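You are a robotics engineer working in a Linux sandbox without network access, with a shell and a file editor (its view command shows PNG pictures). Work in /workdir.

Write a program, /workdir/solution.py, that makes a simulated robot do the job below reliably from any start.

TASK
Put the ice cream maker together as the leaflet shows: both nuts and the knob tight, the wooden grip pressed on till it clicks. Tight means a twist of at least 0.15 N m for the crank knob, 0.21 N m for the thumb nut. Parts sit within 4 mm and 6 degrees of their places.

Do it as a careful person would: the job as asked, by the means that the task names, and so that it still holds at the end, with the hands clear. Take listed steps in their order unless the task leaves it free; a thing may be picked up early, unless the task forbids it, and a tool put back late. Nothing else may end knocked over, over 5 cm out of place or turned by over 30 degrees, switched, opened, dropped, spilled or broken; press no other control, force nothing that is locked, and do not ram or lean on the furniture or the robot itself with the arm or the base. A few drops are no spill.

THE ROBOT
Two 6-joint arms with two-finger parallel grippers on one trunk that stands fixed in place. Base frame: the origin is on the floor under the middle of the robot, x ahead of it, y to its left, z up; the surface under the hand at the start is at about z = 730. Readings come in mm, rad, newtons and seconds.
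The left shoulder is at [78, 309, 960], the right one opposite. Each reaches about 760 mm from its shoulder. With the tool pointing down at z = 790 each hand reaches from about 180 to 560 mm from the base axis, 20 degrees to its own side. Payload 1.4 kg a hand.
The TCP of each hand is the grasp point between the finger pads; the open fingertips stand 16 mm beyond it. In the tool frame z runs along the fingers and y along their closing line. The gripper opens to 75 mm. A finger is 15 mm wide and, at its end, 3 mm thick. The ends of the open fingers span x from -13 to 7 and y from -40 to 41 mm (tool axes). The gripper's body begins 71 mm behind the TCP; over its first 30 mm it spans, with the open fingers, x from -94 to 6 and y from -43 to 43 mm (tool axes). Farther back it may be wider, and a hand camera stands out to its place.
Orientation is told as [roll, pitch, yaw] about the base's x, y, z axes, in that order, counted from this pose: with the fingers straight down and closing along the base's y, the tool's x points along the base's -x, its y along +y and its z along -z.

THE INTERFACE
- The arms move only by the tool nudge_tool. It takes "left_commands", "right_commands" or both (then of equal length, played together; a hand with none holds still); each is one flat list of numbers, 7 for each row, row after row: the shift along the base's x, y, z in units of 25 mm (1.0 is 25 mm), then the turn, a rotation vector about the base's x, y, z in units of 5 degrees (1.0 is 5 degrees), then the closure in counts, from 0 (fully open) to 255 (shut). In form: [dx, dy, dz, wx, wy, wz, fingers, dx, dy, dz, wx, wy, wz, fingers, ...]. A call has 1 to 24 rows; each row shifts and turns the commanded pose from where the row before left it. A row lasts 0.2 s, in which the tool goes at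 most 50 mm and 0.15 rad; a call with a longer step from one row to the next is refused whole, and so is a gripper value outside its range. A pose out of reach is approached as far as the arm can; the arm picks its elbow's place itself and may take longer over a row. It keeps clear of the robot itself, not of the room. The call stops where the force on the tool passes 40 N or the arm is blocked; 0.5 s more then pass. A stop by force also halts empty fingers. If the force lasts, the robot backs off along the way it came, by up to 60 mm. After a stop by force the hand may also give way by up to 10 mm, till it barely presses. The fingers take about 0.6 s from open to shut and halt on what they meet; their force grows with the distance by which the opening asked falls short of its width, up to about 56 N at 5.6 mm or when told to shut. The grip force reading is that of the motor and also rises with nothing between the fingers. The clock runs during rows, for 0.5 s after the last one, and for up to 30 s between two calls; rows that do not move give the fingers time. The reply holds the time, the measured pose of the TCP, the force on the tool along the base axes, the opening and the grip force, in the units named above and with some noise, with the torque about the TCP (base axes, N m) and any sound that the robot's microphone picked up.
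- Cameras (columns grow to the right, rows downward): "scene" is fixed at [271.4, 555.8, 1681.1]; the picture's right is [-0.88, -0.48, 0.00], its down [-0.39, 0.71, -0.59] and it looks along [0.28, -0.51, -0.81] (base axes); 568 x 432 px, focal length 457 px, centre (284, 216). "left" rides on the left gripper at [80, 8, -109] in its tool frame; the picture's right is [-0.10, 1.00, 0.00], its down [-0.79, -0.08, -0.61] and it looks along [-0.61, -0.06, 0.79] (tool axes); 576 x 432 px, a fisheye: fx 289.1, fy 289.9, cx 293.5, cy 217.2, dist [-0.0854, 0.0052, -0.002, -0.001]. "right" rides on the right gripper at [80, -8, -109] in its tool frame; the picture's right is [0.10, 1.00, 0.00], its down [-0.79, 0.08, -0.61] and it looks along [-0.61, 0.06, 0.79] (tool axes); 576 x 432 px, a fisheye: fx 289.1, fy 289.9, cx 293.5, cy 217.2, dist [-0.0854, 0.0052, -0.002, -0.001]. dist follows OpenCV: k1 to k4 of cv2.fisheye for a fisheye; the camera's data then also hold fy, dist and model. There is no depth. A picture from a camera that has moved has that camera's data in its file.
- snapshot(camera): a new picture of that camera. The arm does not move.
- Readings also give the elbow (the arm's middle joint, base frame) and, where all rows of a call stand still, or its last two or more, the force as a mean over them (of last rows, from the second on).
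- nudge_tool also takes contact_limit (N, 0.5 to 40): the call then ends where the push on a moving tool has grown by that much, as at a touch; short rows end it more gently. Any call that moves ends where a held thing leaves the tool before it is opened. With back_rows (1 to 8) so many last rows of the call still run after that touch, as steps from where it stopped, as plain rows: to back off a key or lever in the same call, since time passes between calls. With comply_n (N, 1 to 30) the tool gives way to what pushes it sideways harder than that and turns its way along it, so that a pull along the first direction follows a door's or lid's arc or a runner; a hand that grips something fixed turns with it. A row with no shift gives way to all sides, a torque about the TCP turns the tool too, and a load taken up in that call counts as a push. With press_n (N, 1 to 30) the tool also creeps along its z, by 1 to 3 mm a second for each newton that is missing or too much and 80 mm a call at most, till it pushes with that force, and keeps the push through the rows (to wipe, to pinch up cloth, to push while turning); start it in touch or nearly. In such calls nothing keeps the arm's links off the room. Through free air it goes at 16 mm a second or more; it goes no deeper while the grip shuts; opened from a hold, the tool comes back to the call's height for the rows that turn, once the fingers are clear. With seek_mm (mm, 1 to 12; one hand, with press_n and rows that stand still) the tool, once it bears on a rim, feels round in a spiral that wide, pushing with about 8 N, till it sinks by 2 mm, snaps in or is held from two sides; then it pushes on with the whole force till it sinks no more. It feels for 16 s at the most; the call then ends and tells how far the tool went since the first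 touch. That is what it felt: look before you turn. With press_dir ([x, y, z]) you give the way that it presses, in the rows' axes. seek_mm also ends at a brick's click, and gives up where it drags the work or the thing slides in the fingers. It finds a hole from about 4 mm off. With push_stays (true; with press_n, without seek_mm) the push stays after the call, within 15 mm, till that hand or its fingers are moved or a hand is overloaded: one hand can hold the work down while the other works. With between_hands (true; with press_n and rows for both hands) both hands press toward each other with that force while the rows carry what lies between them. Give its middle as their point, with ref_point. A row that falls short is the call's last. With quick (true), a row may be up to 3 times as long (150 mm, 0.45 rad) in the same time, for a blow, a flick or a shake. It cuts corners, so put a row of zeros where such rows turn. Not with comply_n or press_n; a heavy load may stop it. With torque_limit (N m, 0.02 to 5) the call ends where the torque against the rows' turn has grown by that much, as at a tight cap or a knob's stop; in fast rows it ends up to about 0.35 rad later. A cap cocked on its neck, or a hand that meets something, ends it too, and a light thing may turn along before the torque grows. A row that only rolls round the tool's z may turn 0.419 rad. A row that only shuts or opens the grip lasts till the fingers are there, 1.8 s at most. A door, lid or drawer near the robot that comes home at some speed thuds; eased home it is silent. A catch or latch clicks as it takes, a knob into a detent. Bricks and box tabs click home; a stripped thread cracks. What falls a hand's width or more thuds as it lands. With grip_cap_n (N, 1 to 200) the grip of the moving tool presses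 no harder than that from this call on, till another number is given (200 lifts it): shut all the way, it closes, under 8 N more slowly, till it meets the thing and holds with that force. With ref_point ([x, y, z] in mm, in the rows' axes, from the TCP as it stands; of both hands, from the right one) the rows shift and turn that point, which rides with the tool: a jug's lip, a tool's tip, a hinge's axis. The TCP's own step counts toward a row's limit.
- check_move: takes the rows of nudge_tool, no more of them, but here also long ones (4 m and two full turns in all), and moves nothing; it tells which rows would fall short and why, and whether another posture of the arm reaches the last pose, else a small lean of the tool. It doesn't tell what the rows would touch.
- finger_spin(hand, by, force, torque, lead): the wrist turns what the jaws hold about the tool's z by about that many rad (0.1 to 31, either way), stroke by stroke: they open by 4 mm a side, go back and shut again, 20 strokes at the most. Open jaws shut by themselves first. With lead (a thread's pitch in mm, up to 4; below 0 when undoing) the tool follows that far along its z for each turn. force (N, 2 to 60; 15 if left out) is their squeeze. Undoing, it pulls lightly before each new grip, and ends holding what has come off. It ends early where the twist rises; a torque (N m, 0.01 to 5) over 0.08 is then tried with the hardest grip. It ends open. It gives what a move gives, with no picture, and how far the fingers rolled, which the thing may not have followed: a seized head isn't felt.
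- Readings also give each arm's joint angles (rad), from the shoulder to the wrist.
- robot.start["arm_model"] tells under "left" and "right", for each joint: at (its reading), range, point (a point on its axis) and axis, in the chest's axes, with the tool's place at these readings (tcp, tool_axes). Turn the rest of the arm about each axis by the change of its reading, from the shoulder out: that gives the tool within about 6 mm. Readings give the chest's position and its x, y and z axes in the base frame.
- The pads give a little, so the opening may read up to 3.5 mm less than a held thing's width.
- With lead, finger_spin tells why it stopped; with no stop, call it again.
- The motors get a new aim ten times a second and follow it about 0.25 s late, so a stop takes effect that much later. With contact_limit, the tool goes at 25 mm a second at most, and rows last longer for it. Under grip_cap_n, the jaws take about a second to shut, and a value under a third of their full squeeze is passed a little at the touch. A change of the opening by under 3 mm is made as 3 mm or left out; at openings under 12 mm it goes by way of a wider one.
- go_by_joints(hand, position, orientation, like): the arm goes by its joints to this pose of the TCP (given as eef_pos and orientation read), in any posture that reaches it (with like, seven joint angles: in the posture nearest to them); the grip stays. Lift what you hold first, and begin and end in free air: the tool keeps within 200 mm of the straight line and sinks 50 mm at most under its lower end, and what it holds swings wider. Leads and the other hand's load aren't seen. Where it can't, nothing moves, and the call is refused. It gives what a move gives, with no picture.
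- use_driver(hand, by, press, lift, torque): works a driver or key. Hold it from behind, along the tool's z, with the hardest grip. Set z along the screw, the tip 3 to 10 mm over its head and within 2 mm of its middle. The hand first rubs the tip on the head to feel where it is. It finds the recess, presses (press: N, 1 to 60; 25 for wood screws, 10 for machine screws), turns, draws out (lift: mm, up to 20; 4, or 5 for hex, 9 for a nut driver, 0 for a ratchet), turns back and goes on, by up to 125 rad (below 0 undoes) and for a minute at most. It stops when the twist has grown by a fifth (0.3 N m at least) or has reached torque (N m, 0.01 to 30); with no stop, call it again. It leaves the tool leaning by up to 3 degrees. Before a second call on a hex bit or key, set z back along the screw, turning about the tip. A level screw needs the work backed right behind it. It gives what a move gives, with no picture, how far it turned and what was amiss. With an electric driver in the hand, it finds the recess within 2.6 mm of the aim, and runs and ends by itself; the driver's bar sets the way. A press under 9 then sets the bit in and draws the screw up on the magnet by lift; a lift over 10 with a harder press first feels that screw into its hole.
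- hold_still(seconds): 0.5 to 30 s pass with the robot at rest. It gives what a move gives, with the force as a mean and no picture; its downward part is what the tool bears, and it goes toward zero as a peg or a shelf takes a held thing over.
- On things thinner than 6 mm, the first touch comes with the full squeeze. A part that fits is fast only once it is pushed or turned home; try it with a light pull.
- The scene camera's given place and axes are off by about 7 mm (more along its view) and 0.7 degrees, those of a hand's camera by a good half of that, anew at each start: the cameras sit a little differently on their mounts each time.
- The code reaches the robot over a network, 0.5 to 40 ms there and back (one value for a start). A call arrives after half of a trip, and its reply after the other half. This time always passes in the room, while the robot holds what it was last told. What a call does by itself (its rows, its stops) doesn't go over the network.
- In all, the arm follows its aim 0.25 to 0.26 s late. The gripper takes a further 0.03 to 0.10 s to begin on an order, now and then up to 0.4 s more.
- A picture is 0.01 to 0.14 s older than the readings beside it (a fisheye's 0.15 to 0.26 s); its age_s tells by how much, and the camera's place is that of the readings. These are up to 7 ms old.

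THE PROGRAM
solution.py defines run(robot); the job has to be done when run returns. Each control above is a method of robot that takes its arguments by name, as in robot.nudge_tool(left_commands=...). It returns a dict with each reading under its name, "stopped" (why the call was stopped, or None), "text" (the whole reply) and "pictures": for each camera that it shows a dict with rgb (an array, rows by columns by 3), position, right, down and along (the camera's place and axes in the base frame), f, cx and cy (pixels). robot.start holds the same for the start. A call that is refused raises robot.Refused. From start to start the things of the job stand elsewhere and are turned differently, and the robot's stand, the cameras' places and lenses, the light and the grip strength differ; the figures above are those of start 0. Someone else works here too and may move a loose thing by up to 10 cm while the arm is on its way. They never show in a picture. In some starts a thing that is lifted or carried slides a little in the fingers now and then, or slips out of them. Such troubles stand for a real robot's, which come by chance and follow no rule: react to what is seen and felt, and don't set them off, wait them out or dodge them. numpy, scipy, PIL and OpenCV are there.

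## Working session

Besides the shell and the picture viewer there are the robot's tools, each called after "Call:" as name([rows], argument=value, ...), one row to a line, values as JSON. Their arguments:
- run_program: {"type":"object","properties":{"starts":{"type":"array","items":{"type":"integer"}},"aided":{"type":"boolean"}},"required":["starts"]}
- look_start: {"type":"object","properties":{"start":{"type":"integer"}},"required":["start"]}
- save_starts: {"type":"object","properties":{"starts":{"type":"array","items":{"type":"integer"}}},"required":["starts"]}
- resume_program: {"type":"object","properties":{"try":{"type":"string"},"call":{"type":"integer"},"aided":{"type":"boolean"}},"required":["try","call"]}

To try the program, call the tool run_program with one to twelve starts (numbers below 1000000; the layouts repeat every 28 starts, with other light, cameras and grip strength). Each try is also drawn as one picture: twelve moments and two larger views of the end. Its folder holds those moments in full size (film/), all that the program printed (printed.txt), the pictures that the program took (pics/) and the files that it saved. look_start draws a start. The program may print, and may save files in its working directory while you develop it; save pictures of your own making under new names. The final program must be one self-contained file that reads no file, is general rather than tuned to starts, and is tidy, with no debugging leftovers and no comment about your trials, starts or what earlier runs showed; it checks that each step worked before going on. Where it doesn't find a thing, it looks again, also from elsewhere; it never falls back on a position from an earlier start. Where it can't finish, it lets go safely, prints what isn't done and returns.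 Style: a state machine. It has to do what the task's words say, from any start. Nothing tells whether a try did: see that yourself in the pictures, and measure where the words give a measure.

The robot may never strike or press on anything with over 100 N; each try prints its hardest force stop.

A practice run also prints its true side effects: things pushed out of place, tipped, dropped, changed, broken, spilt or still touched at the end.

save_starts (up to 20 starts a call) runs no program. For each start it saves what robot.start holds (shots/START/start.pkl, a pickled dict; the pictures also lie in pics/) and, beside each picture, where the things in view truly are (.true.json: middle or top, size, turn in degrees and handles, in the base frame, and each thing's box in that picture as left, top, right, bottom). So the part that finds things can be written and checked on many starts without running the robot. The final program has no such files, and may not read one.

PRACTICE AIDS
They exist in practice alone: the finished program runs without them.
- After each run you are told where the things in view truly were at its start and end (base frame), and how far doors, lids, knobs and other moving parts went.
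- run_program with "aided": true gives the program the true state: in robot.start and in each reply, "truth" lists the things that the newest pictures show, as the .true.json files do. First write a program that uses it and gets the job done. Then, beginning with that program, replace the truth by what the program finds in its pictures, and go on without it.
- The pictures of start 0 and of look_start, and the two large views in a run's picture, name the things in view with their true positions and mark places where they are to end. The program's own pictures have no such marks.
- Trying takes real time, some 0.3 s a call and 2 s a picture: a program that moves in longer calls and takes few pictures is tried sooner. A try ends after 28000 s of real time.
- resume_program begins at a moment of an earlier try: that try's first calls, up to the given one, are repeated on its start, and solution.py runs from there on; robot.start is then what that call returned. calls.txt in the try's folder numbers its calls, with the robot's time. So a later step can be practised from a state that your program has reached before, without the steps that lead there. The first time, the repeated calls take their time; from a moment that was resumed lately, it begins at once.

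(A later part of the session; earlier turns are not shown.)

```bash
cd /workdir; cat dev/src/60_arms.py dev/src/70_world.py
```

```text
# -------------------------------------------------------------------- arms

ROW_SHIFT, ROW_TURN = 45.0, 0.14
STRAIGHT_ELBOW = np.arctan2(-FOREARM[0], FOREARM[2])
STIFFNESS = vec(80, 80, 80, 10, 10, 6.5) * 1000
FRICTION = vec(0.25, 0.8, 0.5, 0.55, 0.5, 0.3) * DEG


class Arm:
    """One arm. Poses and joints are true ones; aim and motors are the motors' angles."""

    def __init__(self, rig, name, side):
        self.rig, self.name, self.side = rig, name, side
        self.offsets, self.mount = np.zeros(6), nominal_mount(side)
        self.closure, self.trim = 0, np.zeros(6)
        self.take_readings()
        self.aim = self.motors

    def take_readings(self):
        """Takes the joint readings, made finer with the reading of the tool's pose."""
        q, position, angles, self.opening, self.force, self.torque = (
            np.array(self.rig.readings[f"{self.name}_{key}"], float) for key in
            ("joint angles", "eef_pos", "orientation", "gripper_width", "ft_force", "torque"))
        q, self.opening = np.delete(q, 2), float(self.opening)
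        T = pose(position, Rotation.from_euler("xyz", angles).as_matrix() @ FINGERS_DOWN)
        weights = vec(5, 5, 5, 1000, 1000, 1000)
        J = weights[:, None] * jacobian(self.side, q, position)
        miss = weights * np.concatenate(difference(T, forward(self.side, q)))
        self.motors = q + np.linalg.solve(J.T @ J + 1e6 * np.eye(6), J.T @ miss)

    @property
    def joints(self):
        q = self.motors + self.offsets
        return q + sag(self.side, q, self.motors - self.aim)

    @property
    def pose(self):
        return self.pose_at(self.joints)

    def pose_at(self, q):
        return self.rig.stand @ forward(self.side, q)

    @property
    def twist(self):
        """The clockwise torque of the last joint, in N mm."""
        return -self.side * STIFFNESS[5] * (self.aim - self.motors)[5]

    def leeway(self, q):
        """How far these angles are from the joints' ends and from a straight elbow."""
        motors = q - self.offsets
        return min(*motors - JOINT_LOW, *JOINT_HIGH - motors, motors[2] - STRAIGHT_ELBOW - 10 * DEG)

    def angles_for(self, T, leeway=0.0):
        """The joint angles for this pose of the tool, or None if it is out of reach."""
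        q = inverse_kinematics(self.side, inverse(self.rig.stand) @ T)
        return q if q is not None and self.leeway(q) >= leeway else None

    def within_reach(self, T):
        """The tool's pose, leaning outward a little if the arm cannot reach it otherwise."""
        axis = unit(np.cross(T[:3, 3] - arm_base(self.side), UP))
        leaning = (moved(T, turn=axis * lean * DEG) for lean in range(0, 13, 2))
        return next((other for other in leaning if self.angles_for(other, 3 * DEG) is not None), T)

    def motors_for(self, goal):
        """The motors' angles for true joint angles or for a pose of the tool."""
        q = goal if goal.ndim == 1 else self.angles_for(goal)
        if q is None:
            raise Setback(f"a pose is out of the {self.name} arm's reach")
        return q - self.offsets - sag(self.side, q)

    def rows(self, aims):
        poses = [forward(self.side, q) for q in (self.aim, *aims)]
        steps = [difference(b, a) for a, b in zip(poses, poses[1:])]
        return [float(v) for shift, turn in steps for v in (*shift / 25, *turn / (5 * DEG), self.closure)]

    def send(self, aims, **options):
        """Takes the motors through these angles, one in each row. Returns why it stopped."""
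        for start in range(0, len(aims), 24):
            batch = aims[start:start + 24]
            stopped = self.rig.call("nudge_tool", **{f"{self.name}_commands": self.rows(batch)}, **options)
            self.aim = self.motors if stopped else batch[-1]
            if stopped:
                return stopped
        return None

    def paced(self, aims, speed):
        """Rows along a line through these angles that start and end gently."""
        aims = np.array([self.aim, *aims])
        aims = np.vstack([aims[:1], *[np.linspace(a, b, 5)[1:] for a, b in zip(aims, aims[1:])]])
        poses = [forward(self.side, q) for q in aims]
        steps = [difference(b, a) for a, b in zip(poses, poses[1:])]
        spans = np.cumsum([0] + [max(length(s) / ROW_SHIFT, length(t) / ROW_TURN, 1e-6) for s, t in steps])
        count = int(spans[-1] / speed) + 3
        paces = np.minimum(np.minimum(np.arange(1, count + 1), np.arange(count, 0, -1)), 2.5)
        at = np.cumsum(paces) / paces.sum() * spans[-1]
        return list(np.column_stack([np.interp(at, spans, column) for column in aims.T]))

    def swing(self, *path, speed=1.0):
        """Goes by the joints through these true angles."""
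        stopped = self.send(self.paced([self.motors_for(q) + self.trim for q in path], speed))
        if stopped:
            raise Setback(f"the {self.name} arm was stopped: {stopped}")

    def aims_along(self, *poses):
        """Aims along straight lines of the tool, each ahead of its joint by the friction."""
        start = self.pose
        path, slack = [self.motors], self.motors - self.motors_for(self.joints)
        for a, b in zip((start, *poses), poses):
            shift, turn = difference(b, a)
            count = int(max(length(shift) / 8, length(turn) / 0.05)) + 1
            path += [self.motors_for(between(a, b, k / count)) + slack for k in range(1, count + 1)]
        path = np.array(path)
        ahead = np.tanh((path[1:] - path[np.maximum(np.arange(len(path) - 1) - 1, 0)]) / (0.15 * DEG))
        return path[1:] + self.trim + FRICTION * ahead

    def glide(self, *poses, speed=0.25, lead=0.0, **options):
        """Takes the tool along straight lines through these poses. Returns why it stopped."""
        return self.send(self.paced(self.aims_along(*poses) + lead, speed), **options)

    def relax(self):
        """Stops pushing."""
        self.trim = np.zeros(6)
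        self.send(self.paced([self.motors], 0.25))

    def settle(self, T, within, tries=6, speed=0.25):
        """Takes the tool to this pose through free air, and corrects till it is this near."""
        for _ in range(tries):
            stopped = self.glide(T, speed=speed)
            if stopped:
                raise Setback(f"the {self.name} hand was stopped: {stopped}")
            self.trim = np.clip(self.trim + 0.5 * (self.angles_for(T, -1) - self.joints), -4 * DEG, 4 * DEG)
            shift, turn = difference(T, self.pose)
            if length(shift * (1, 1, 0.6)) < within and length(turn) < within * 0.7 * DEG:
                return

    def give(self, force=(0, 0, 0), torque=(0, 0, 0), at=None):
        """How far the aim has to lead the motors for this force and torque (N mm) at a point."""
        point = apply(inverse(self.rig.stand), self.pose[:3, 3] if at is None else at)
        return jacobian(self.side, self.joints, point).T @ np.r_[force, torque] / STIFFNESS

    def ask_width(self, width):
        """The fingers go to this width with the next rows."""
        self.closure = float(np.clip(255 * (1 - width / 75), 0, 255))

    def grip(self, width, force=200.0):
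        """Opens to this width, or shuts with this force."""
        self.ask_width(width)
        self.send([self.aim] * 2, grip_cap_n=force)

    def look(self):
        self.rig.call("hold_still", seconds=0.5)
        shot = self.rig.robot.snapshot(camera=self.name)["pictures"][self.name]
        return Picture(shot["rgb"], Lens(shot), self.side, self.joints, self.opening,
                       self.pose, self.pose @ self.mount)


class Rig:
    """The robot with its newest readings. Its stand levels the base frame with the table."""

    def __init__(self, robot):
        self.robot, self.readings, self.stand = robot, robot.start, pose()
        self.arms = [Arm(self, "left", 1), Arm(self, "right", -1)]

    def other(self, arm):
        return self.arms[arm is self.arms[0]]

    def call(self, control, **arguments):
        try:
            self.readings = getattr(self.robot, control)(**arguments)
        except self.robot.Refused as refusal:
            raise Setback(f"{control} was refused: {refusal}") from None
        for arm in self.arms:
            arm.take_readings()
        return self.readings["stopped"]


# ------------------------------------------------------------------- world

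@dataclass(eq=False)
class Part:
    """A part and its pose in the frame of its carrier: a hand, another part or none."""
    shape: Shape
    local: np.ndarray
    carrier: object = None
    fitted: bool = False

    @property
    def pose(self):
        return self.local if self.carrier is None else self.carrier.pose @ self.local

    def put(self, T, carrier):
        self.carrier = carrier
        self.local = T if carrier is None else inverse(carrier.pose) @ T

    @property
    def skin(self):
        return apply(self.pose, self.shape.mesh.skin(4))


def balls(points, radius):
    return np.column_stack([points, np.full(len(points), radius)])


@lru_cache(None)
def hand_balls(opening):
    """The hand, its camera and its wrist as balls in the tool frame."""
    return np.vstack([balls(fingers(opening).skin(6), 4), balls(PALM.skin(14), 10),
                      [(80, 0, -112, 30), (45, 0, -110, 25), (15, 0, -100, 25), (-44, 0, -166, 48)]])


def arm_balls(arm, q, on_hand):
    """The arm at these angles as balls, with those that its hand bears."""
    T, points, _ = chain(arm.side, q)
    links = np.vstack([np.linspace(points[2], points[3], 5), points[3:5].mean(0)])
    links = apply(arm.rig.stand, np.vstack([apply(T, on_hand[:, :3]), links]))
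    return np.column_stack([links, np.r_[on_hand[:, 3], [48] * 6]])


SHELL = unit(np.array([way for way in itertools.product((-1.0, 0, 1), repeat=3) if any(way)]))


def skin_of(body):
    """Points on the surface of these balls."""
    big = body[body[:, 3] > 10]
    return np.vstack([body[:, :3], (big[:, None, :3] + big[:, None, 3:] * SHELL).reshape(-1, 3)])


def arm_skin(arm, q):
    return skin_of(arm_balls(arm, q, hand_balls(round(arm.opening))))


class Space:
    """The room that one arm has to move in, with its fingers and its load."""

    def __init__(self, arm, points, opening, load=None):
        self.arm, self.tree = arm, cKDTree(points, balanced_tree=False)
        self.on_hand = hand_balls(round(opening))
        if load is not None:
            self.on_hand = np.vstack([self.on_hand, balls(apply(load.local, load.shape.mesh.skin(9)), 4)])

    def clearance(self, q):
        """The gap to the nearest thing. Fingers and load may come down to the table."""
        body = arm_balls(self.arm, q, self.on_hand)
        gaps = body[:, 2] - TABLE
        gaps[(body[:, 3] < 5) & (gaps > 2)] += 20
        for chosen, reach in ((body[:, 3] <= 10, 42), (body[:, 3] > 10, 80)):
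            distances = self.tree.query(body[chosen, :3], distance_upper_bound=reach)[0]
            gaps[chosen] = np.minimum(gaps[chosen], distances)
        return min((gaps - body[:, 3]).min(), 32)

    def station(self, choices):
        """Of these rows of tool poses, the one that suits the arm best: its cost and its index."""
        ranked, best = [], (np.inf, None)
        for index, poses in enumerate(choices):
            angles = list(itertools.takewhile(lambda q: q is not None, (
                self.arm.angles_for(T, 2 * DEG) for T in poses)))
            if len(angles) == len(poses):
                tight = max(0, 1 - min(map(self.arm.leeway, angles)) / (14 * DEG))
                ranked.append((2 * tight ** 2 + 0.2 * angles[0][5] ** 2, index, angles))
        for cost, index, angles in sorted(ranked):
            if cost >= best[0]:
                break
            gap = min(map(self.clearance, angles))
            if gap > 0:
                best = min(best, (cost + 3 * max(0, 1 - gap / 15) ** 2, index))
        return best

    def is_free(self, a, b, margin, floor):
        count = int(abs(b - a) @ vec(500, 500, 450, 280, 200, 130) / 22) + 1
        steps = b + np.random.default_rng(0).permutation(count)[:, None] / count * (a - b)
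        return all(self.clearance(q) >= margin and self.lowest(q) > floor for q in steps)

    def lowest(self, q):
        return apply(self.arm.pose_at(q), self.on_hand[:, :3])[:, 2].min()

    def path(self, goal):
        """Joint angles that lead to the goal by way of a pose above each end, clear of everything."""
        arm, start, chance = self.arm, self.arm.joints, np.random.default_rng(1)
        margin = min(22, self.clearance(start) - 3, self.clearance(goal) - 3)
        floor = min(TABLE + 40, self.lowest(start) - 3, self.lowest(goal) - 3)
        top = max(arm.pose[2, 3], arm.pose_at(goal)[2, 3])

        def above(q, size):
            T = arm.pose_at(q)
            shift = chance.normal(0, 70 * size, 3) + 60 * size * unit(arm_base(arm.side) - T[:3, 3])
            shift[2] = max(0, (top - T[2, 3]) * chance.uniform(0, 2) + chance.uniform(-40, 120) * size)
            shift[2] = min(shift[2], top + 120 * size - T[2, 3]) * (size > 0)
            via = arm.angles_for(arm.within_reach(moved(T, shift)))
            return via if via is not None and self.is_free(q, via, margin, floor) else None

        firsts, lasts = [], []
        for size in np.linspace(0, 1, 150) ** 0.7:
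            for end, vias, others in ((start, firsts, lasts), (goal, lasts, firsts)):
                via = above(end, size)
                if via is None:
                    continue
                vias.append(via)
                for other in others[:-7:-1] + others[:1]:
                    if self.is_free(via, other, margin, floor):
                        return [via, other, goal] if vias is firsts else [other, via, goal]
        raise Setback(f"the {arm.name} arm finds no free way")


class World:
    """What is known of the table, the parts and the other things in the room."""

    def __init__(self, rig):
        self.rig, self.parts = rig, []
        self.table, self.clutter = None, np.zeros((0, 3))

    def part(self, shape):
        return next(part for part in self.parts if part.shape is shape)

    def load_of(self, arm):
        return next((part for part in self.parts if part.carrier is arm), None)

    def scenery(self, *but):
        return [(part.shape.mesh, part.pose) for part in self.parts if part not in but]

    def loose(self):
        return [part for part in self.parts if part.carrier is None and part.shape is not TUB]

    def assembly(self):
        return [part for part in self.parts if part.carrier is self.part(TUB) or part.shape is TUB]

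    def obstacles(self, *but):
        points = [part.skin for part in self.parts if part not in but]
        return np.vstack([*points, skin_of(balls(self.clutter, 35))])

    def space(self, arm, opening, but=(), more=()):
        """The room for this arm and its load among the things, and among more points."""
        load = self.load_of(arm)
        return Space(arm, np.vstack([self.obstacles(load, *but), *more]), opening, None if load in but else load)

    def on_table(self, points):
        """How far these points lie within the table's edge."""
        inside = TABLE_TOP.mesh.vertices.max(0) - abs(apply(inverse(self.table), points))
        return inside[..., :2].min(-1)

    def level(self, plane, pictures):
        """Changes the base frame so that this pose's plane becomes the table top."""
        change = upright((*plane[:2, 3], TABLE), yaw_of(plane)) @ inverse(plane)
        self.rig.stand = change @ self.rig.stand
        self.table, self.clutter = change @ self.table, apply(change, self.clutter)
        for picture in pictures:
            picture.tool, picture.camera = change @ picture.tool, change @ picture.camera
        for part in self.parts:
            part.local = change @ part.local

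    def find_table(self, pictures):
        _, T = next(Overview(pictures, [], (-150, -900), (1400, 1100), 8).candidates(TABLE_TOP, 1))
        result = fit(TABLE_TOP.mesh, T, spread(6, 6, 1, 0.7), pictures)
        if result.support < 0.25:
            raise Setback("the table is not found")
        self.table = result.pose
        self.level(self.table, pictures)

    def find_parts(self, shapes, pictures):
        """Adds a part for each of these shapes that the pictures show."""
        corners = apply(self.table, TABLE_TOP.mesh.vertices)[:, :2]
        overview = Overview(pictures, [], np.maximum(corners.min(0), (100, -750)), np.minimum(corners.max(0), (950, 850)))
        for shape in shapes:
            result = overview.find(shape, self.scenery(), spread(2.5, 2.5, 0.3, 4),
                                   [part.pose[:3, 3] for part in self.parts])
            if result:
                self.parts.append(Part(shape, result.pose))

    def level_on_parts(self, pictures):
        """Takes the plane that the parts stand on for the table top."""
        feet = np.array([(part.pose @ inverse(part.shape.rest))[:3, 3] for part in self.parts])
        middle = feet.mean(0)
        level, height = (feet - middle)[:, :2], (feet - middle)[:, 2]
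        slope = np.linalg.solve(level.T @ level + 200 ** 2 * np.eye(2), level.T @ height)
        self.level(pose(middle, rot((slope[1], -slope[0], 0))), pictures)
        over = self.clutter[(self.clutter[:, 2] > TABLE + 15) & (length(self.clutter - middle) < 1200)]
        self.clutter = over[cKDTree(np.vstack([part.skin for part in self.parts])).query(over)[0] > 25]
```

```bash
cd /workdir; cat dev/src/72_handling.py dev/src/75_plans.py dev/p1.py dev/x_survey.py dev/x1.py dev/wrap.py
```

```text
# ---------------------------------------------------------------- handling

FINGERTIP = FINGER_SECTIONS[0][0]


def pinch(point, depth, yaw, lean):
    """The tool's pose with its fingertips this far past the point."""
    return pose(point, tool_axes(yaw * DEG, lean * DEG)) @ pose((0, 0, depth - FINGERTIP))


def turns(T, period):
    """The pose after each turn about its z by this period, or by small steps if that is 0."""
    return [T @ pose(rotation=rot_z(angle)) for angle in np.arange(0, 6.28, period or 15 * DEG)]


@dataclass(eq=False)
class Handling:
    """How a shape is taken, and where it goes.

    The grasps are tool poses in the part's frame, the best first; they hold after
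    each turn by grasp_period too. The seat is a place in the host's frame, and the
    part fits there after each turn by seat_period. It goes down to it by travel, from
    as far aside as catch. A light push leaves it at stop over the seat, give or take
    slack. A threaded part is then screwed on till it bears the twist, in N mm.
    """
    grasps: list
    grasp_period: float
    width: float
    force: float
    host: Shape
    seat: tuple
    seat_period: float
    travel: float
    catch: float
    stop: float = 0.0
    slack: float = 2.5
    twist: float = 0.0
    lift: float = 45.0

    @property
    def opening(self):
        return min(self.width + 28, 75)


HANDLING = {
    CAN: Handling(
        [pinch((0, 49 * side, 131), 8, 0, lean) for lean in (20, 30, 10, 45, 0, 60) for side in (1, -1)],
        0, width=3, force=60, host=TUB, seat=(0, 0, 12), seat_period=0, travel=140, catch=3),
    DASHER: Handling(
        [pinch((0, 0, 178), 10, 0, lean) for lean in (30, 20, 45, 60, 75)],
        0, width=13.6, force=50, host=CAN, seat=(0, 0, 4), seat_period=0, travel=141, catch=2, lift=70),
    LID: Handling(
        [pinch((0, 0, 21), 7 - lean / 20, 0, lean) for lean in (20, 10, 30, 0, 40)],
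        0, width=32, force=50, host=CAN, seat=(0, 0, 137), seat_period=0, travel=91, catch=1.4),
    FRAME: Handling(
        [pinch((0, 0, 18), 6, yaw, lean) for lean in (20, 10, 0, 30, 40) for yaw in (0, 18, -18, 36, -36)],
        np.pi, width=35.8, force=55, host=TUB, seat=(0, 0, 181), seat_period=np.pi, travel=59, catch=1.4),
    NUT: Handling(
        [pinch((0, 0, 9.5), 6 - lean / 20, 0, lean) for lean in (0, 10, 20, 30, 40)],
        0, width=27.7, force=35, host=TUB, seat=(STUD_X, 0, 190.4), seat_period=0, travel=10.6, catch=1.3,
        stop=8.2, slack=1.1, twist=380),
    BUSHING: Handling(
        [pinch((0, 0, 6), 4 - lean / 20, 0, lean) for lean in (10, 20, 0, 30, 40)],
        0, width=30, force=35, host=DASHER, seat=(0, 0, 192.7), seat_period=0, travel=31.3, catch=1),
    CRANK: Handling(
        [pinch((0, 0, 7), 5 - lean / 20, yaw, lean) for lean in (10, 20, 0, 30, 40) for yaw in (0, 180)],
        2 * np.pi, width=22.9, force=50, host=DASHER, seat=(0, 0, 202.4), seat_period=np.pi / 2,
        travel=21.6, catch=1.3, lift=55),
    KNOB: Handling(
        [pinch((0, 0, 8.5), 6.5 - lean / 20, 0, lean) for lean in (0, 10, 20, 30, 40)],
        0, width=23.6, force=35, host=CRANK, seat=(0, 0, 11), seat_period=0, travel=10.6, catch=1.2,
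        stop=8.2, slack=1.1, twist=300),
    GRIP: Handling(
        [inverse(GRIP.rest) @ pinch((-2, 0, 12), 8 - abs(lean) / 20, yaw, lean)
         for lean in (0, -10, 10, 25, 40) for yaw in (0, 180)],
        2 * np.pi, width=22, force=45, host=CRANK, seat=(CRANK_PIN_X, 0, 8.7), seat_period=0,
        travel=26.8, catch=1.8, stop=4, slack=6),
}
TUB_GRASPS = [turned @ pose((0, 87.7, 149.3), rot_x(-3.8 * DEG)) @ pinch((0, 0, 0), 20 + lean / 6, yaw, lean)
              for lean in (0, 15, 30, 45) for yaw in (0, 180) for turned in turns(pose(), 20 * DEG)]
TUB_WALL = 11.6
PIN_GRASPS = [pinch((CRANK_PIN_X, 0, 22), 8, 180 + yaw, lean) for yaw in range(-60, 61, 10) for lean in (90, 98)]
HEAD_GRASPS = [turned @ pinch((0, 0, 40), 9, 0, lean) for lean in (10, 20, 30) for turned in turns(pose(), 0)]


# ------------------------------------------------------------------- plans

@dataclass
class Transfer:
    """An arm takes a part with the tool at pick, and lets go of it with the tool at drop."""
    part: Part
    arm: Arm
    pick: np.ndarray
    drop: np.ndarray


@dataclass
class Site:
    """A pose of the tub at which the arm can screw on the nuts and the knob."""
    arm: Arm
    pose: np.ndarray


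def seats_of(world, part, site):
    """The places where the part belongs. The crank is to point at the hand that will hold it."""
    handling = HANDLING[part.shape]
    host = world.part(handling.host).pose
    if part.shape is NUT:
        seats = [levelled(turned @ pose(handling.seat)) for turned in turns(host, np.pi)]
        others = [other for other in world.assembly() if other.shape is NUT and other is not part]
        return [seat for seat in seats if all(apart(seat, other.pose) > 50 for other in others)]
    seat = levelled(host @ pose(handling.seat))
    if part.shape is CRANK:
        wanted = bearing(arm_base(-site.arm.side) - seat[:3, 3])
        return [upright(seat[:3, 3], wanted + wrap(yaw_of(seat) - wanted, handling.seat_period))]
    return [seat]


def table_stations(arm, handling, tool):
    return [raised(tool, handling.lift), raised(tool, 4)]


def seat_stations(arm, handling, tool):
    low = raised(tool, handling.stop + 1)
    poses = [raised(tool, handling.travel + 4), raised(low, 3), arm.within_reach(raised(tool, handling.travel + 25))]
    if handling.twist:
        poses += [spun(low, low[:3, 3], -angle * DEG) for angle in (45, 90, 135)]
    return poses


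def holds(world, part, poses, stations, opening, among):
    """For each (arm, grasp number) that suits the part in one of these poses: cost and tool pose."""
    handling, found = HANDLING[part.shape], {}
    spaces = {arm: world.space(arm, opening, but=[part]) for arm in {arm for arm, _ in among}}
    for arm, number in among:
        tools = [T @ handling.grasps[number] for T in poses]
        cost, index = spaces[arm].station([stations(arm, handling, tool) for tool in tools])
        if index is not None:
            found[arm, number] = cost + number / len(handling.grasps), tools[index]
    return found


def all_holds(part, arms):
    return list(itertools.product(arms, range(len(HANDLING[part.shape].grasps))))


def picks_at(world, part, T, among):
    handling = HANDLING[part.shape]
    return holds(world, part, turns(T, handling.grasp_period), table_stations, handling.opening, among)


def seatings(world, part, site):
    """The holds with which the part can be set in its place."""
    handling = HANDLING[part.shape]
    among = [(site.arm, 0)] if handling.twist else all_holds(part, world.rig.arms)
    period = 2 * np.pi if part.shape is CRANK else handling.seat_period
    poses = [turned for seat in seats_of(world, part, site) for turned in turns(seat, period)]
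    return holds(world, part, poses, seat_stations, handling.width + 10, among)


def cheapest(part, picks, drops):
    key = min((key for key in picks if key in drops), key=lambda key: picks[key][0] + drops[key][0], default=None)
    return key and Transfer(part, key[0], picks[key][1], drops[key][1])


def distance_to_way(points, a, b):
    """The level distance of the points from the straight way between two poses."""
    offsets, way = (points - a[:3, 3])[..., :2], (b - a)[:2, 3]
    return length(offsets - np.clip(offsets @ way / (way @ way + 1), 0, 1)[..., None] * way)


def in_tubs_way(world, points, site):
    """Whether a thing with these points would be run over by the tub, or stand too near it."""
    near = length(points.mean(-2)[..., :2] - site.pose[:2, 3]) < 190
    return near | (distance_to_way(points, world.part(TUB).pose, site.pose).min(-1) < 130)


def free_spots(world, part, site, arms):
    """Poses of the part on free table within these arms' reach, the handiest first."""
    shape, handling = part.shape, HANDLING[part.shape]
    yaws = np.arange(0, handling.grasp_period - 0.01, 30 * DEG) if handling.grasp_period else [0.0]
    spots = np.array([lying(shape, upright((x, y, 0), yaw))
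                      for x in range(140, 640, 20) for y in range(-720, 721, 20) for yaw in yaws])
    radii = np.array([length(spots[:, :2, 3] - arm_base(arm.side)[:2]) for arm in arms]).min(0)
    keep = (radii > 200) & (radii < 500) & (world.on_table(spots[:, :3, 3]) > 35)
    spots, radii = spots[keep], radii[keep]
    skin = shape.mesh.skin(12)
    points = skin[::len(skin) // 60 + 1] @ spots[:, :3, :3].transpose(0, 2, 1) + spots[:, None, :3, 3]
    gaps = cKDTree(world.obstacles(part)[::3, :2]).query(points[..., :2], distance_upper_bound=70)[0].min(1)
    edges = world.on_table(points).min(1)
    costs = (length(spots[:, :2, 3] - part.pose[:2, 3]) / 300 + np.maximum(radii - 400, 0) / 80
             + np.maximum(70 - gaps, 0) / 20 + np.maximum(70 - edges, 0) / 40)
    keep = (gaps > 28) & (edges > 20) & ~in_tubs_way(world, points, site)
    return spots[keep][costs[keep].argsort()]


def plan_moving(world, part, site, picks, wanted):
    """A transfer by one of the picks to a free spot, where one of the wanted holds can take the part."""
    handling = HANDLING[part.shape]
    spots = free_spots(world, part, site, {arm for arm, _ in wanted}) if picks and wanted else []
    for spot in spots[:6000]:
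        reached = [key for key in picks if any(key[0].angles_for(turned @ handling.grasps[key[1]], 2 * DEG) is not None
                                               for turned in turns(spot, handling.grasp_period or 45 * DEG))]
        drops = picks_at(world, part, spot, reached)
        if drops and picks_at(world, part, spot, wanted):
            return cheapest(part, picks, drops)
    raise Setback(f"no way is found to move the {part.shape.name}")


def is_workable(world, site, leeway):
    """Whether the site's arm can turn the nuts and the knob there, and the other can reach the crank."""
    arm, centre = site.arm, site.pose[:3, 3]
    for x, height in ((0, 256), (STUD_X, 220), (-STUD_X, 220)):
        point = apply(site.pose, (x, 0, height))
        outward = bearing(point - arm_base(arm.side))
        if any(arm.angles_for(pose(point, tool_axes(outward + roll * DEG)), leeway) is None for roll in (-50, 0, 50)):
            return False
    across = bearing(centre - arm_base(-arm.side))
    holder = pose(centre + 240 * UP - 45 * heading(across), tool_axes(across, np.pi / 2))
    return world.rig.other(arm).angles_for(holder, 5 * DEG + leeway) is not None


def choose_site(world):
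    """The place for the tub that takes the least clearing and dragging."""
    tub, best = world.part(TUB).pose, (np.inf, None)
    for arm in world.rig.arms:
        if is_workable(world, Site(arm, tub), 1.5 * DEG) and world.on_table(tub[:3, 3]) > 55:
            return Site(arm, tub)
    skins = [part.skin[::5] for part in world.loose()]
    for arm, radius, angle in itertools.product(world.rig.arms, range(270, 350, 10), np.arange(-60, 61, 4) * DEG):
        centre = arm_base(arm.side) * (1, 1, 0) + TABLE * UP + radius * heading(angle)
        turn = wrap(angle + np.pi / 2 - yaw_of(tub), np.pi)
        site = Site(arm, upright(centre, yaw_of(tub) + turn))
        if world.on_table(centre) < 78 or not is_workable(world, site, 5 * DEG):
            continue
        if len(world.clutter) and distance_to_way(world.clutter, tub, site.pose).min() < 170:
            continue
        cost = (sum(in_tubs_way(world, skin, site) for skin in skins) + apart(tub, site.pose) / 120
                + max(0, 110 - world.on_table(centre)) / 40)
        best = min(best, (cost, site), key=lambda choice: choice[0])
    if best[1] is None:
        raise Setback("no place is found for the tub")
    return best[1]


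def plan_drag(world, site):
    """The hold on the tub's wall that takes it farthest towards the site."""
    tub, best = world.part(TUB), (-np.inf, None)
    way = [between(tub.pose, site.pose, share) for share in np.linspace(0, 1, 9)]
    for arm in world.rig.arms:
        at_tub, on_way = world.space(arm, TUB_WALL + 28), world.space(arm, TUB_WALL, but=world.assembly())
        for grasp in TUB_GRASPS:
            pick = tub.pose @ grasp
            angles = list(itertools.takewhile(lambda q: q is not None, (arm.angles_for(T @ grasp, 6 * DEG) for T in way)))
            leading = unit(apply(tub.pose, grasp[:3, 3] * (1, 1, 0)) - tub.pose[:3, 3]) @ unit((site.pose - tub.pose)[:3, 3])
            bonus = 1.5 * leading - 1.5 * (np.pi - tilt_of(pick))
            if len(angles) < 3 or len(angles) + bonus <= best[0]:
                continue
            count = len(list(itertools.takewhile(lambda q: on_way.clearance(q) > 20, angles)))
            cost = at_tub.station([[raised(pick, 50), pick]])[0]
            if count >= 3 and count + bonus - cost / 2 > best[0]:
                best = count + bonus - cost / 2, Transfer(tub, arm, pick, way[count - 1] @ grasp)
    if best[1] is None:
        raise Setback("no hold is found on the tub")
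    return best[1]
"""offline dry run of the planner on surveyed worlds"""
exec(open('/workdir/dev/lib.py').read())
ORDER=(CAN,DASHER,LID,FRAME,NUT,NUT,BUSHING,CRANK,KNOB,GRIP)
def lean(T): return round(180-tilt_of(T)/DEG)
def dry(w):
    out=[]; tub=w.part(TUB); site=choose_site(w); first=topview(w,[(TUB,site.pose)],0.4)
    def do(t): t.part.put(t.drop@inverse(t.pick)@t.part.pose,None)
    out.append(f'{site.arm.name[0]}{site.pose[:2,3].round()}')
    for k in range(12):
        if site.pose is tub.pose or apart(site.pose,tub.pose)<1: break
        b=[p for p in w.loose() if in_tubs_way(w,p.skin,site)]
        if b:
            p=b[0]; picks=picks_at(w,p,p.pose,all_holds(p,w.rig.arms)); want=all_holds(p,w.rig.arms if p.shape in(CRANK,GRIP) else [site.arm])[:1 if HANDLING[p.shape].twist else None]
            t=plan_moving(w,p,site,picks,want); T=p.pose; do(t); p.local=lying(p.shape,levelled(p.pose@inverse(p.shape.rest))); out.append(f'clear:{p.shape.name[-4:]}{t.arm.name[0]}{lean(t.pick)}')
        else:
            t=plan_drag(w,site); T=tub.pose; do(t); out.append(f'DRAG{t.arm.name[0]}{lean(t.pick)}/{apart(T,tub.pose):.0f}')
    second=topview(w,[],0.4)
    for s in ORDER:
        p=[p for p in w.parts if p.shape is s and not p.fitted][0]
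        drops=seatings(w,p,site); picks=picks_at(w,p,p.pose,all_holds(p,w.rig.arms)); t=cheapest(p,picks,drops)
        if not t:
            m=plan_moving(w,p,site,picks,list(drops)); do(m); out.append(f'move:{m.arm.name[0]}{lean(m.pick)}'); t=cheapest(p,picks_at(w,p,p.pose,list(drops)),drops)
        g=[g for g in HANDLING[s].grasps if min(abs(inverse(T)@t.pick-g).max() for T in turns(p.pose,HANDLING[s].grasp_period))<1e-3][0]
        p.put(t.drop@inverse(g),tub); p.fitted=True; out.append(f'{s.name[-4:]}:{t.arm.name[0]}{lean(t.drop)}')
    return out,first,second
ims=[]
for s in sys.argv[1:]:
    w=world_at(f'029_start{s}',65); t0=time.time()
    try: out,a,b=dry(w); ims+=[a,b]
    except Setback as e: out=['FAIL',str(e)]; ims+=[topview(w,[],0.4)]*2
    print(s,'%.0fs'%(time.time()-t0),*out,flush=True)
show(ims,4)
PARK = vec(-40, -20, 106, 69, 90, 0) * DEG
SURVEY = DEG * np.array([(-30, 12, 75, 78, 74, 28), (-38, 15, 77, 74, 60, 50), (-43, -40, 111, 74, 68, 56), (16, -11, 99, 81, 78, 29), (20, 7, 82, 80, 93, 23),
 (29, 28, 43, 81, 100, -11), (49, -33, 102, 79, 115, -38), (49, -12, 113, 49, 136, -41), (4, 8, 89, 69, 126, -61), (-24, 22, 55, 77, 99, -75)])
def do_survey(world):
    rig = world.rig; P = []
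    for a in rig.arms: a.swing(PARK)
    for a in rig.arms:
        for q in SURVEY:
            a.swing(q); P.append(a.look())
        a.swing(PARK)
    cal, world.clutter = calibrate(P)
    for a in rig.arms: a.offsets, a.mount = cal[a.side]
    world.find_table(P)
    world.find_parts([TUB, CAN, DASHER, LID, FRAME, NUT, NUT, BUSHING, CRANK, KNOB, GRIP], P)
    world.level_on_parts(P)
    note([(p.shape.name, *p.pose[:3, 3].round().astype(int).tolist()) for p in world.parts], len(world.clutter))
def main(robot):
    world = DEV['world'] = World(Rig(robot)); do_survey(world); checkpoint(world, 'survey')
def run(robot): dev_run(robot, main)


# ======== dev wrapper ========
import pickle as _pickle, time as _time, traceback as _tb, os as _os
np.set_printoptions(precision=2, suppress=True, linewidth=200)
class Recorder:
    def __init__(s, robot):
        s._r = robot; s.start = robot.start; s.Refused = robot.Refused; s.n = 0; s.log = []; s.truth = None; s.pics = 0; s.wall = 0; s.t = 0
    def __getattr__(s, name):
        def call(**kw):
            s.n += 1; t0 = _time.time()
            r = getattr(s._r, name)(**kw); s.wall += _time.time() - t0
            e = {k: v for k, v in r.items() if k != 'pictures'}; s.t = r.get('time', s.t)
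            if name == 'snapshot':
                s.pics += 1; s.truth = r.get('truth')
                e['shot'] = {k: v for k, v in r['pictures'][kw['camera']].items() if k != 'rgb'}
            s.log.append((s.n, name, kw, e))
            return r
        return call
PICS = []; NOTES = []; DEV = {}
_look = Arm.look
def _parts(w):
    ix = lambda c: None if c is None else c.name if isinstance(c, Arm) else w.parts.index(c)
    return [(p.shape.name, p.local, ix(p.carrier), p.pose) for p in w.parts]
def _logged_look(self, *a, **k):
    p = _look(self, *a, **k); R = self.rig.robot
    p.n = R.n; p.truth = R.truth
    PICS.append(dict(n=R.n, k=R.pics, side=p.side, joints=p.joints, opening=p.opening, tool=p.tool, camera=p.camera, truth=R.truth, shot=R.log[-1][3]['shot'], parts=_parts(DEV['world']) if 'world' in DEV else [], fits=[]))
    return p
Arm.look = _logged_look
_fit = fit
def fit(mesh, prior, doubt, pictures, scenery=()):
    r = _fit(mesh, prior, doubt, pictures, scenery)
    names = [s.name for s in globals().values() if isinstance(s, Shape) and s.mesh is mesh]
    if PICS and names and len(pictures) < 4: PICS[-1]['fits'].append((names[0], prior, r.pose, r.support, r.count))
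    return r
def note(*a):
    R = DEV['R']; open('notes.txt', 'a').write(' '.join([f'[{R.n} {R.t:.0f}s]', *[f'{x:.2f}' if isinstance(x, (float, np.floating)) else str(x) for x in a]]) + '\n')
def checkpoint(world, tag, extra=None):
    rig = world.rig; R = rig.robot; rig.call('hold_still', seconds=0.5)
    S = dict(n=R.n, stand=rig.stand, table=world.table, clutter=world.clutter, parts=_parts(world), extra=extra,
             arms=[{k: v for k, v in a.__dict__.items() if k != 'rig'} for a in rig.arms])
    _pickle.dump(S, open(f'state_{R.n}.pkl', 'wb')); note('CHECKPOINT', tag)
def restore(world, path):
    S = _pickle.load(open(path, 'rb')); rig = world.rig; rig.robot.n = S['n']; rig.stand = S['stand']; world.table = S['table']; world.clutter = S['clutter']
    for a, d in zip(rig.arms, S['arms']): a.__dict__.update(d); a.take_readings()
    shapes = {s.name: s for s in globals().values() if isinstance(s, Shape)}
    world.parts = [Part(shapes[n], L) for n, L, c, _ in S['parts']]
    for p, (_, _, c, _) in zip(world.parts, S['parts']): p.carrier = None if c is None else world.parts[c] if isinstance(c, int) else rig.arms[c == 'right']
    return S['extra']
def dev_run(robot, main):
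    R = DEV['R'] = Recorder(robot); t0 = _time.time(); c0 = _time.process_time()
    try: main(R)
    except Exception: print(_tb.format_exc()[-900:]); note(_tb.format_exc())
    _pickle.dump(dict(log=R.log, pics=PICS, notes=NOTES), open('rec.pkl', 'wb'))
    print('calls', R.n, 'pics', R.pics, 'wall %.0f cpu %.0f sim %.0f' % (_time.time() - t0, _time.process_time() - c0, R.t))
_see = see
def see(world, part, pictures, doubt):
    T = part.pose; ok = _see(world, part, pictures, doubt); f = PICS[-1]['fits'][-1]; s, t = difference(f[2], T)
    note('see', part.shape.name, 'held' if isinstance(part.carrier, Arm) else '', '%.2f' % f[3], f[4], s.round(1), (t / DEG).round(1)); return ok
TRUE = {'wooden tub': 100.5, 'cream can': 72.5, 'dasher': 112, 'can lid': 14, 'top frame': 14, 'thumb nut': 7, 'white bushing': 4.5, 'crank': 18, 'crank knob': 9.5, 'wooden grip': 26}
def truth_rel(names=None):
    tr = DEV['R'].truth or []; tub = [t for t in tr if t['name'] == 'wooden tub']
    if not tub: return note('no tub in truth')
    T = upright((*tub[0]['centre'][:2], 730), tub[0]['yaw'] * DEG)
    for t in tr:
        c = apply(inverse(T), t['centre'])
        if t['name'] in TRUE and t['name'] != 'wooden tub' and length(c[:2]) < 130 and (not names or t['name'] in names):
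            note('   truth', t['name'], (c - (0, 0, TRUE[t['name']])).round(1), 'yaw', round(t['yaw'] - tub[0]['yaw'], 1), 'tilt', t.get('tilt'), 'tub', tub[0]['centre'][:2])
def mine_rel(world, part):
    T = inverse(world.part(TUB).pose) @ part.pose; c = apply(T, (35 * (part.shape is CRANK), 0, part.shape.mesh.vertices[:, 2].max() / 2)) - (0, 0, part.shape.mesh.vertices[:, 2].max() / 2)
    note('   mine ', part.shape.name, c.round(1), 'yaw', round(yaw_of(T) / DEG, 1), 'tilt', round(tilt_of(T) / DEG, 1))
```

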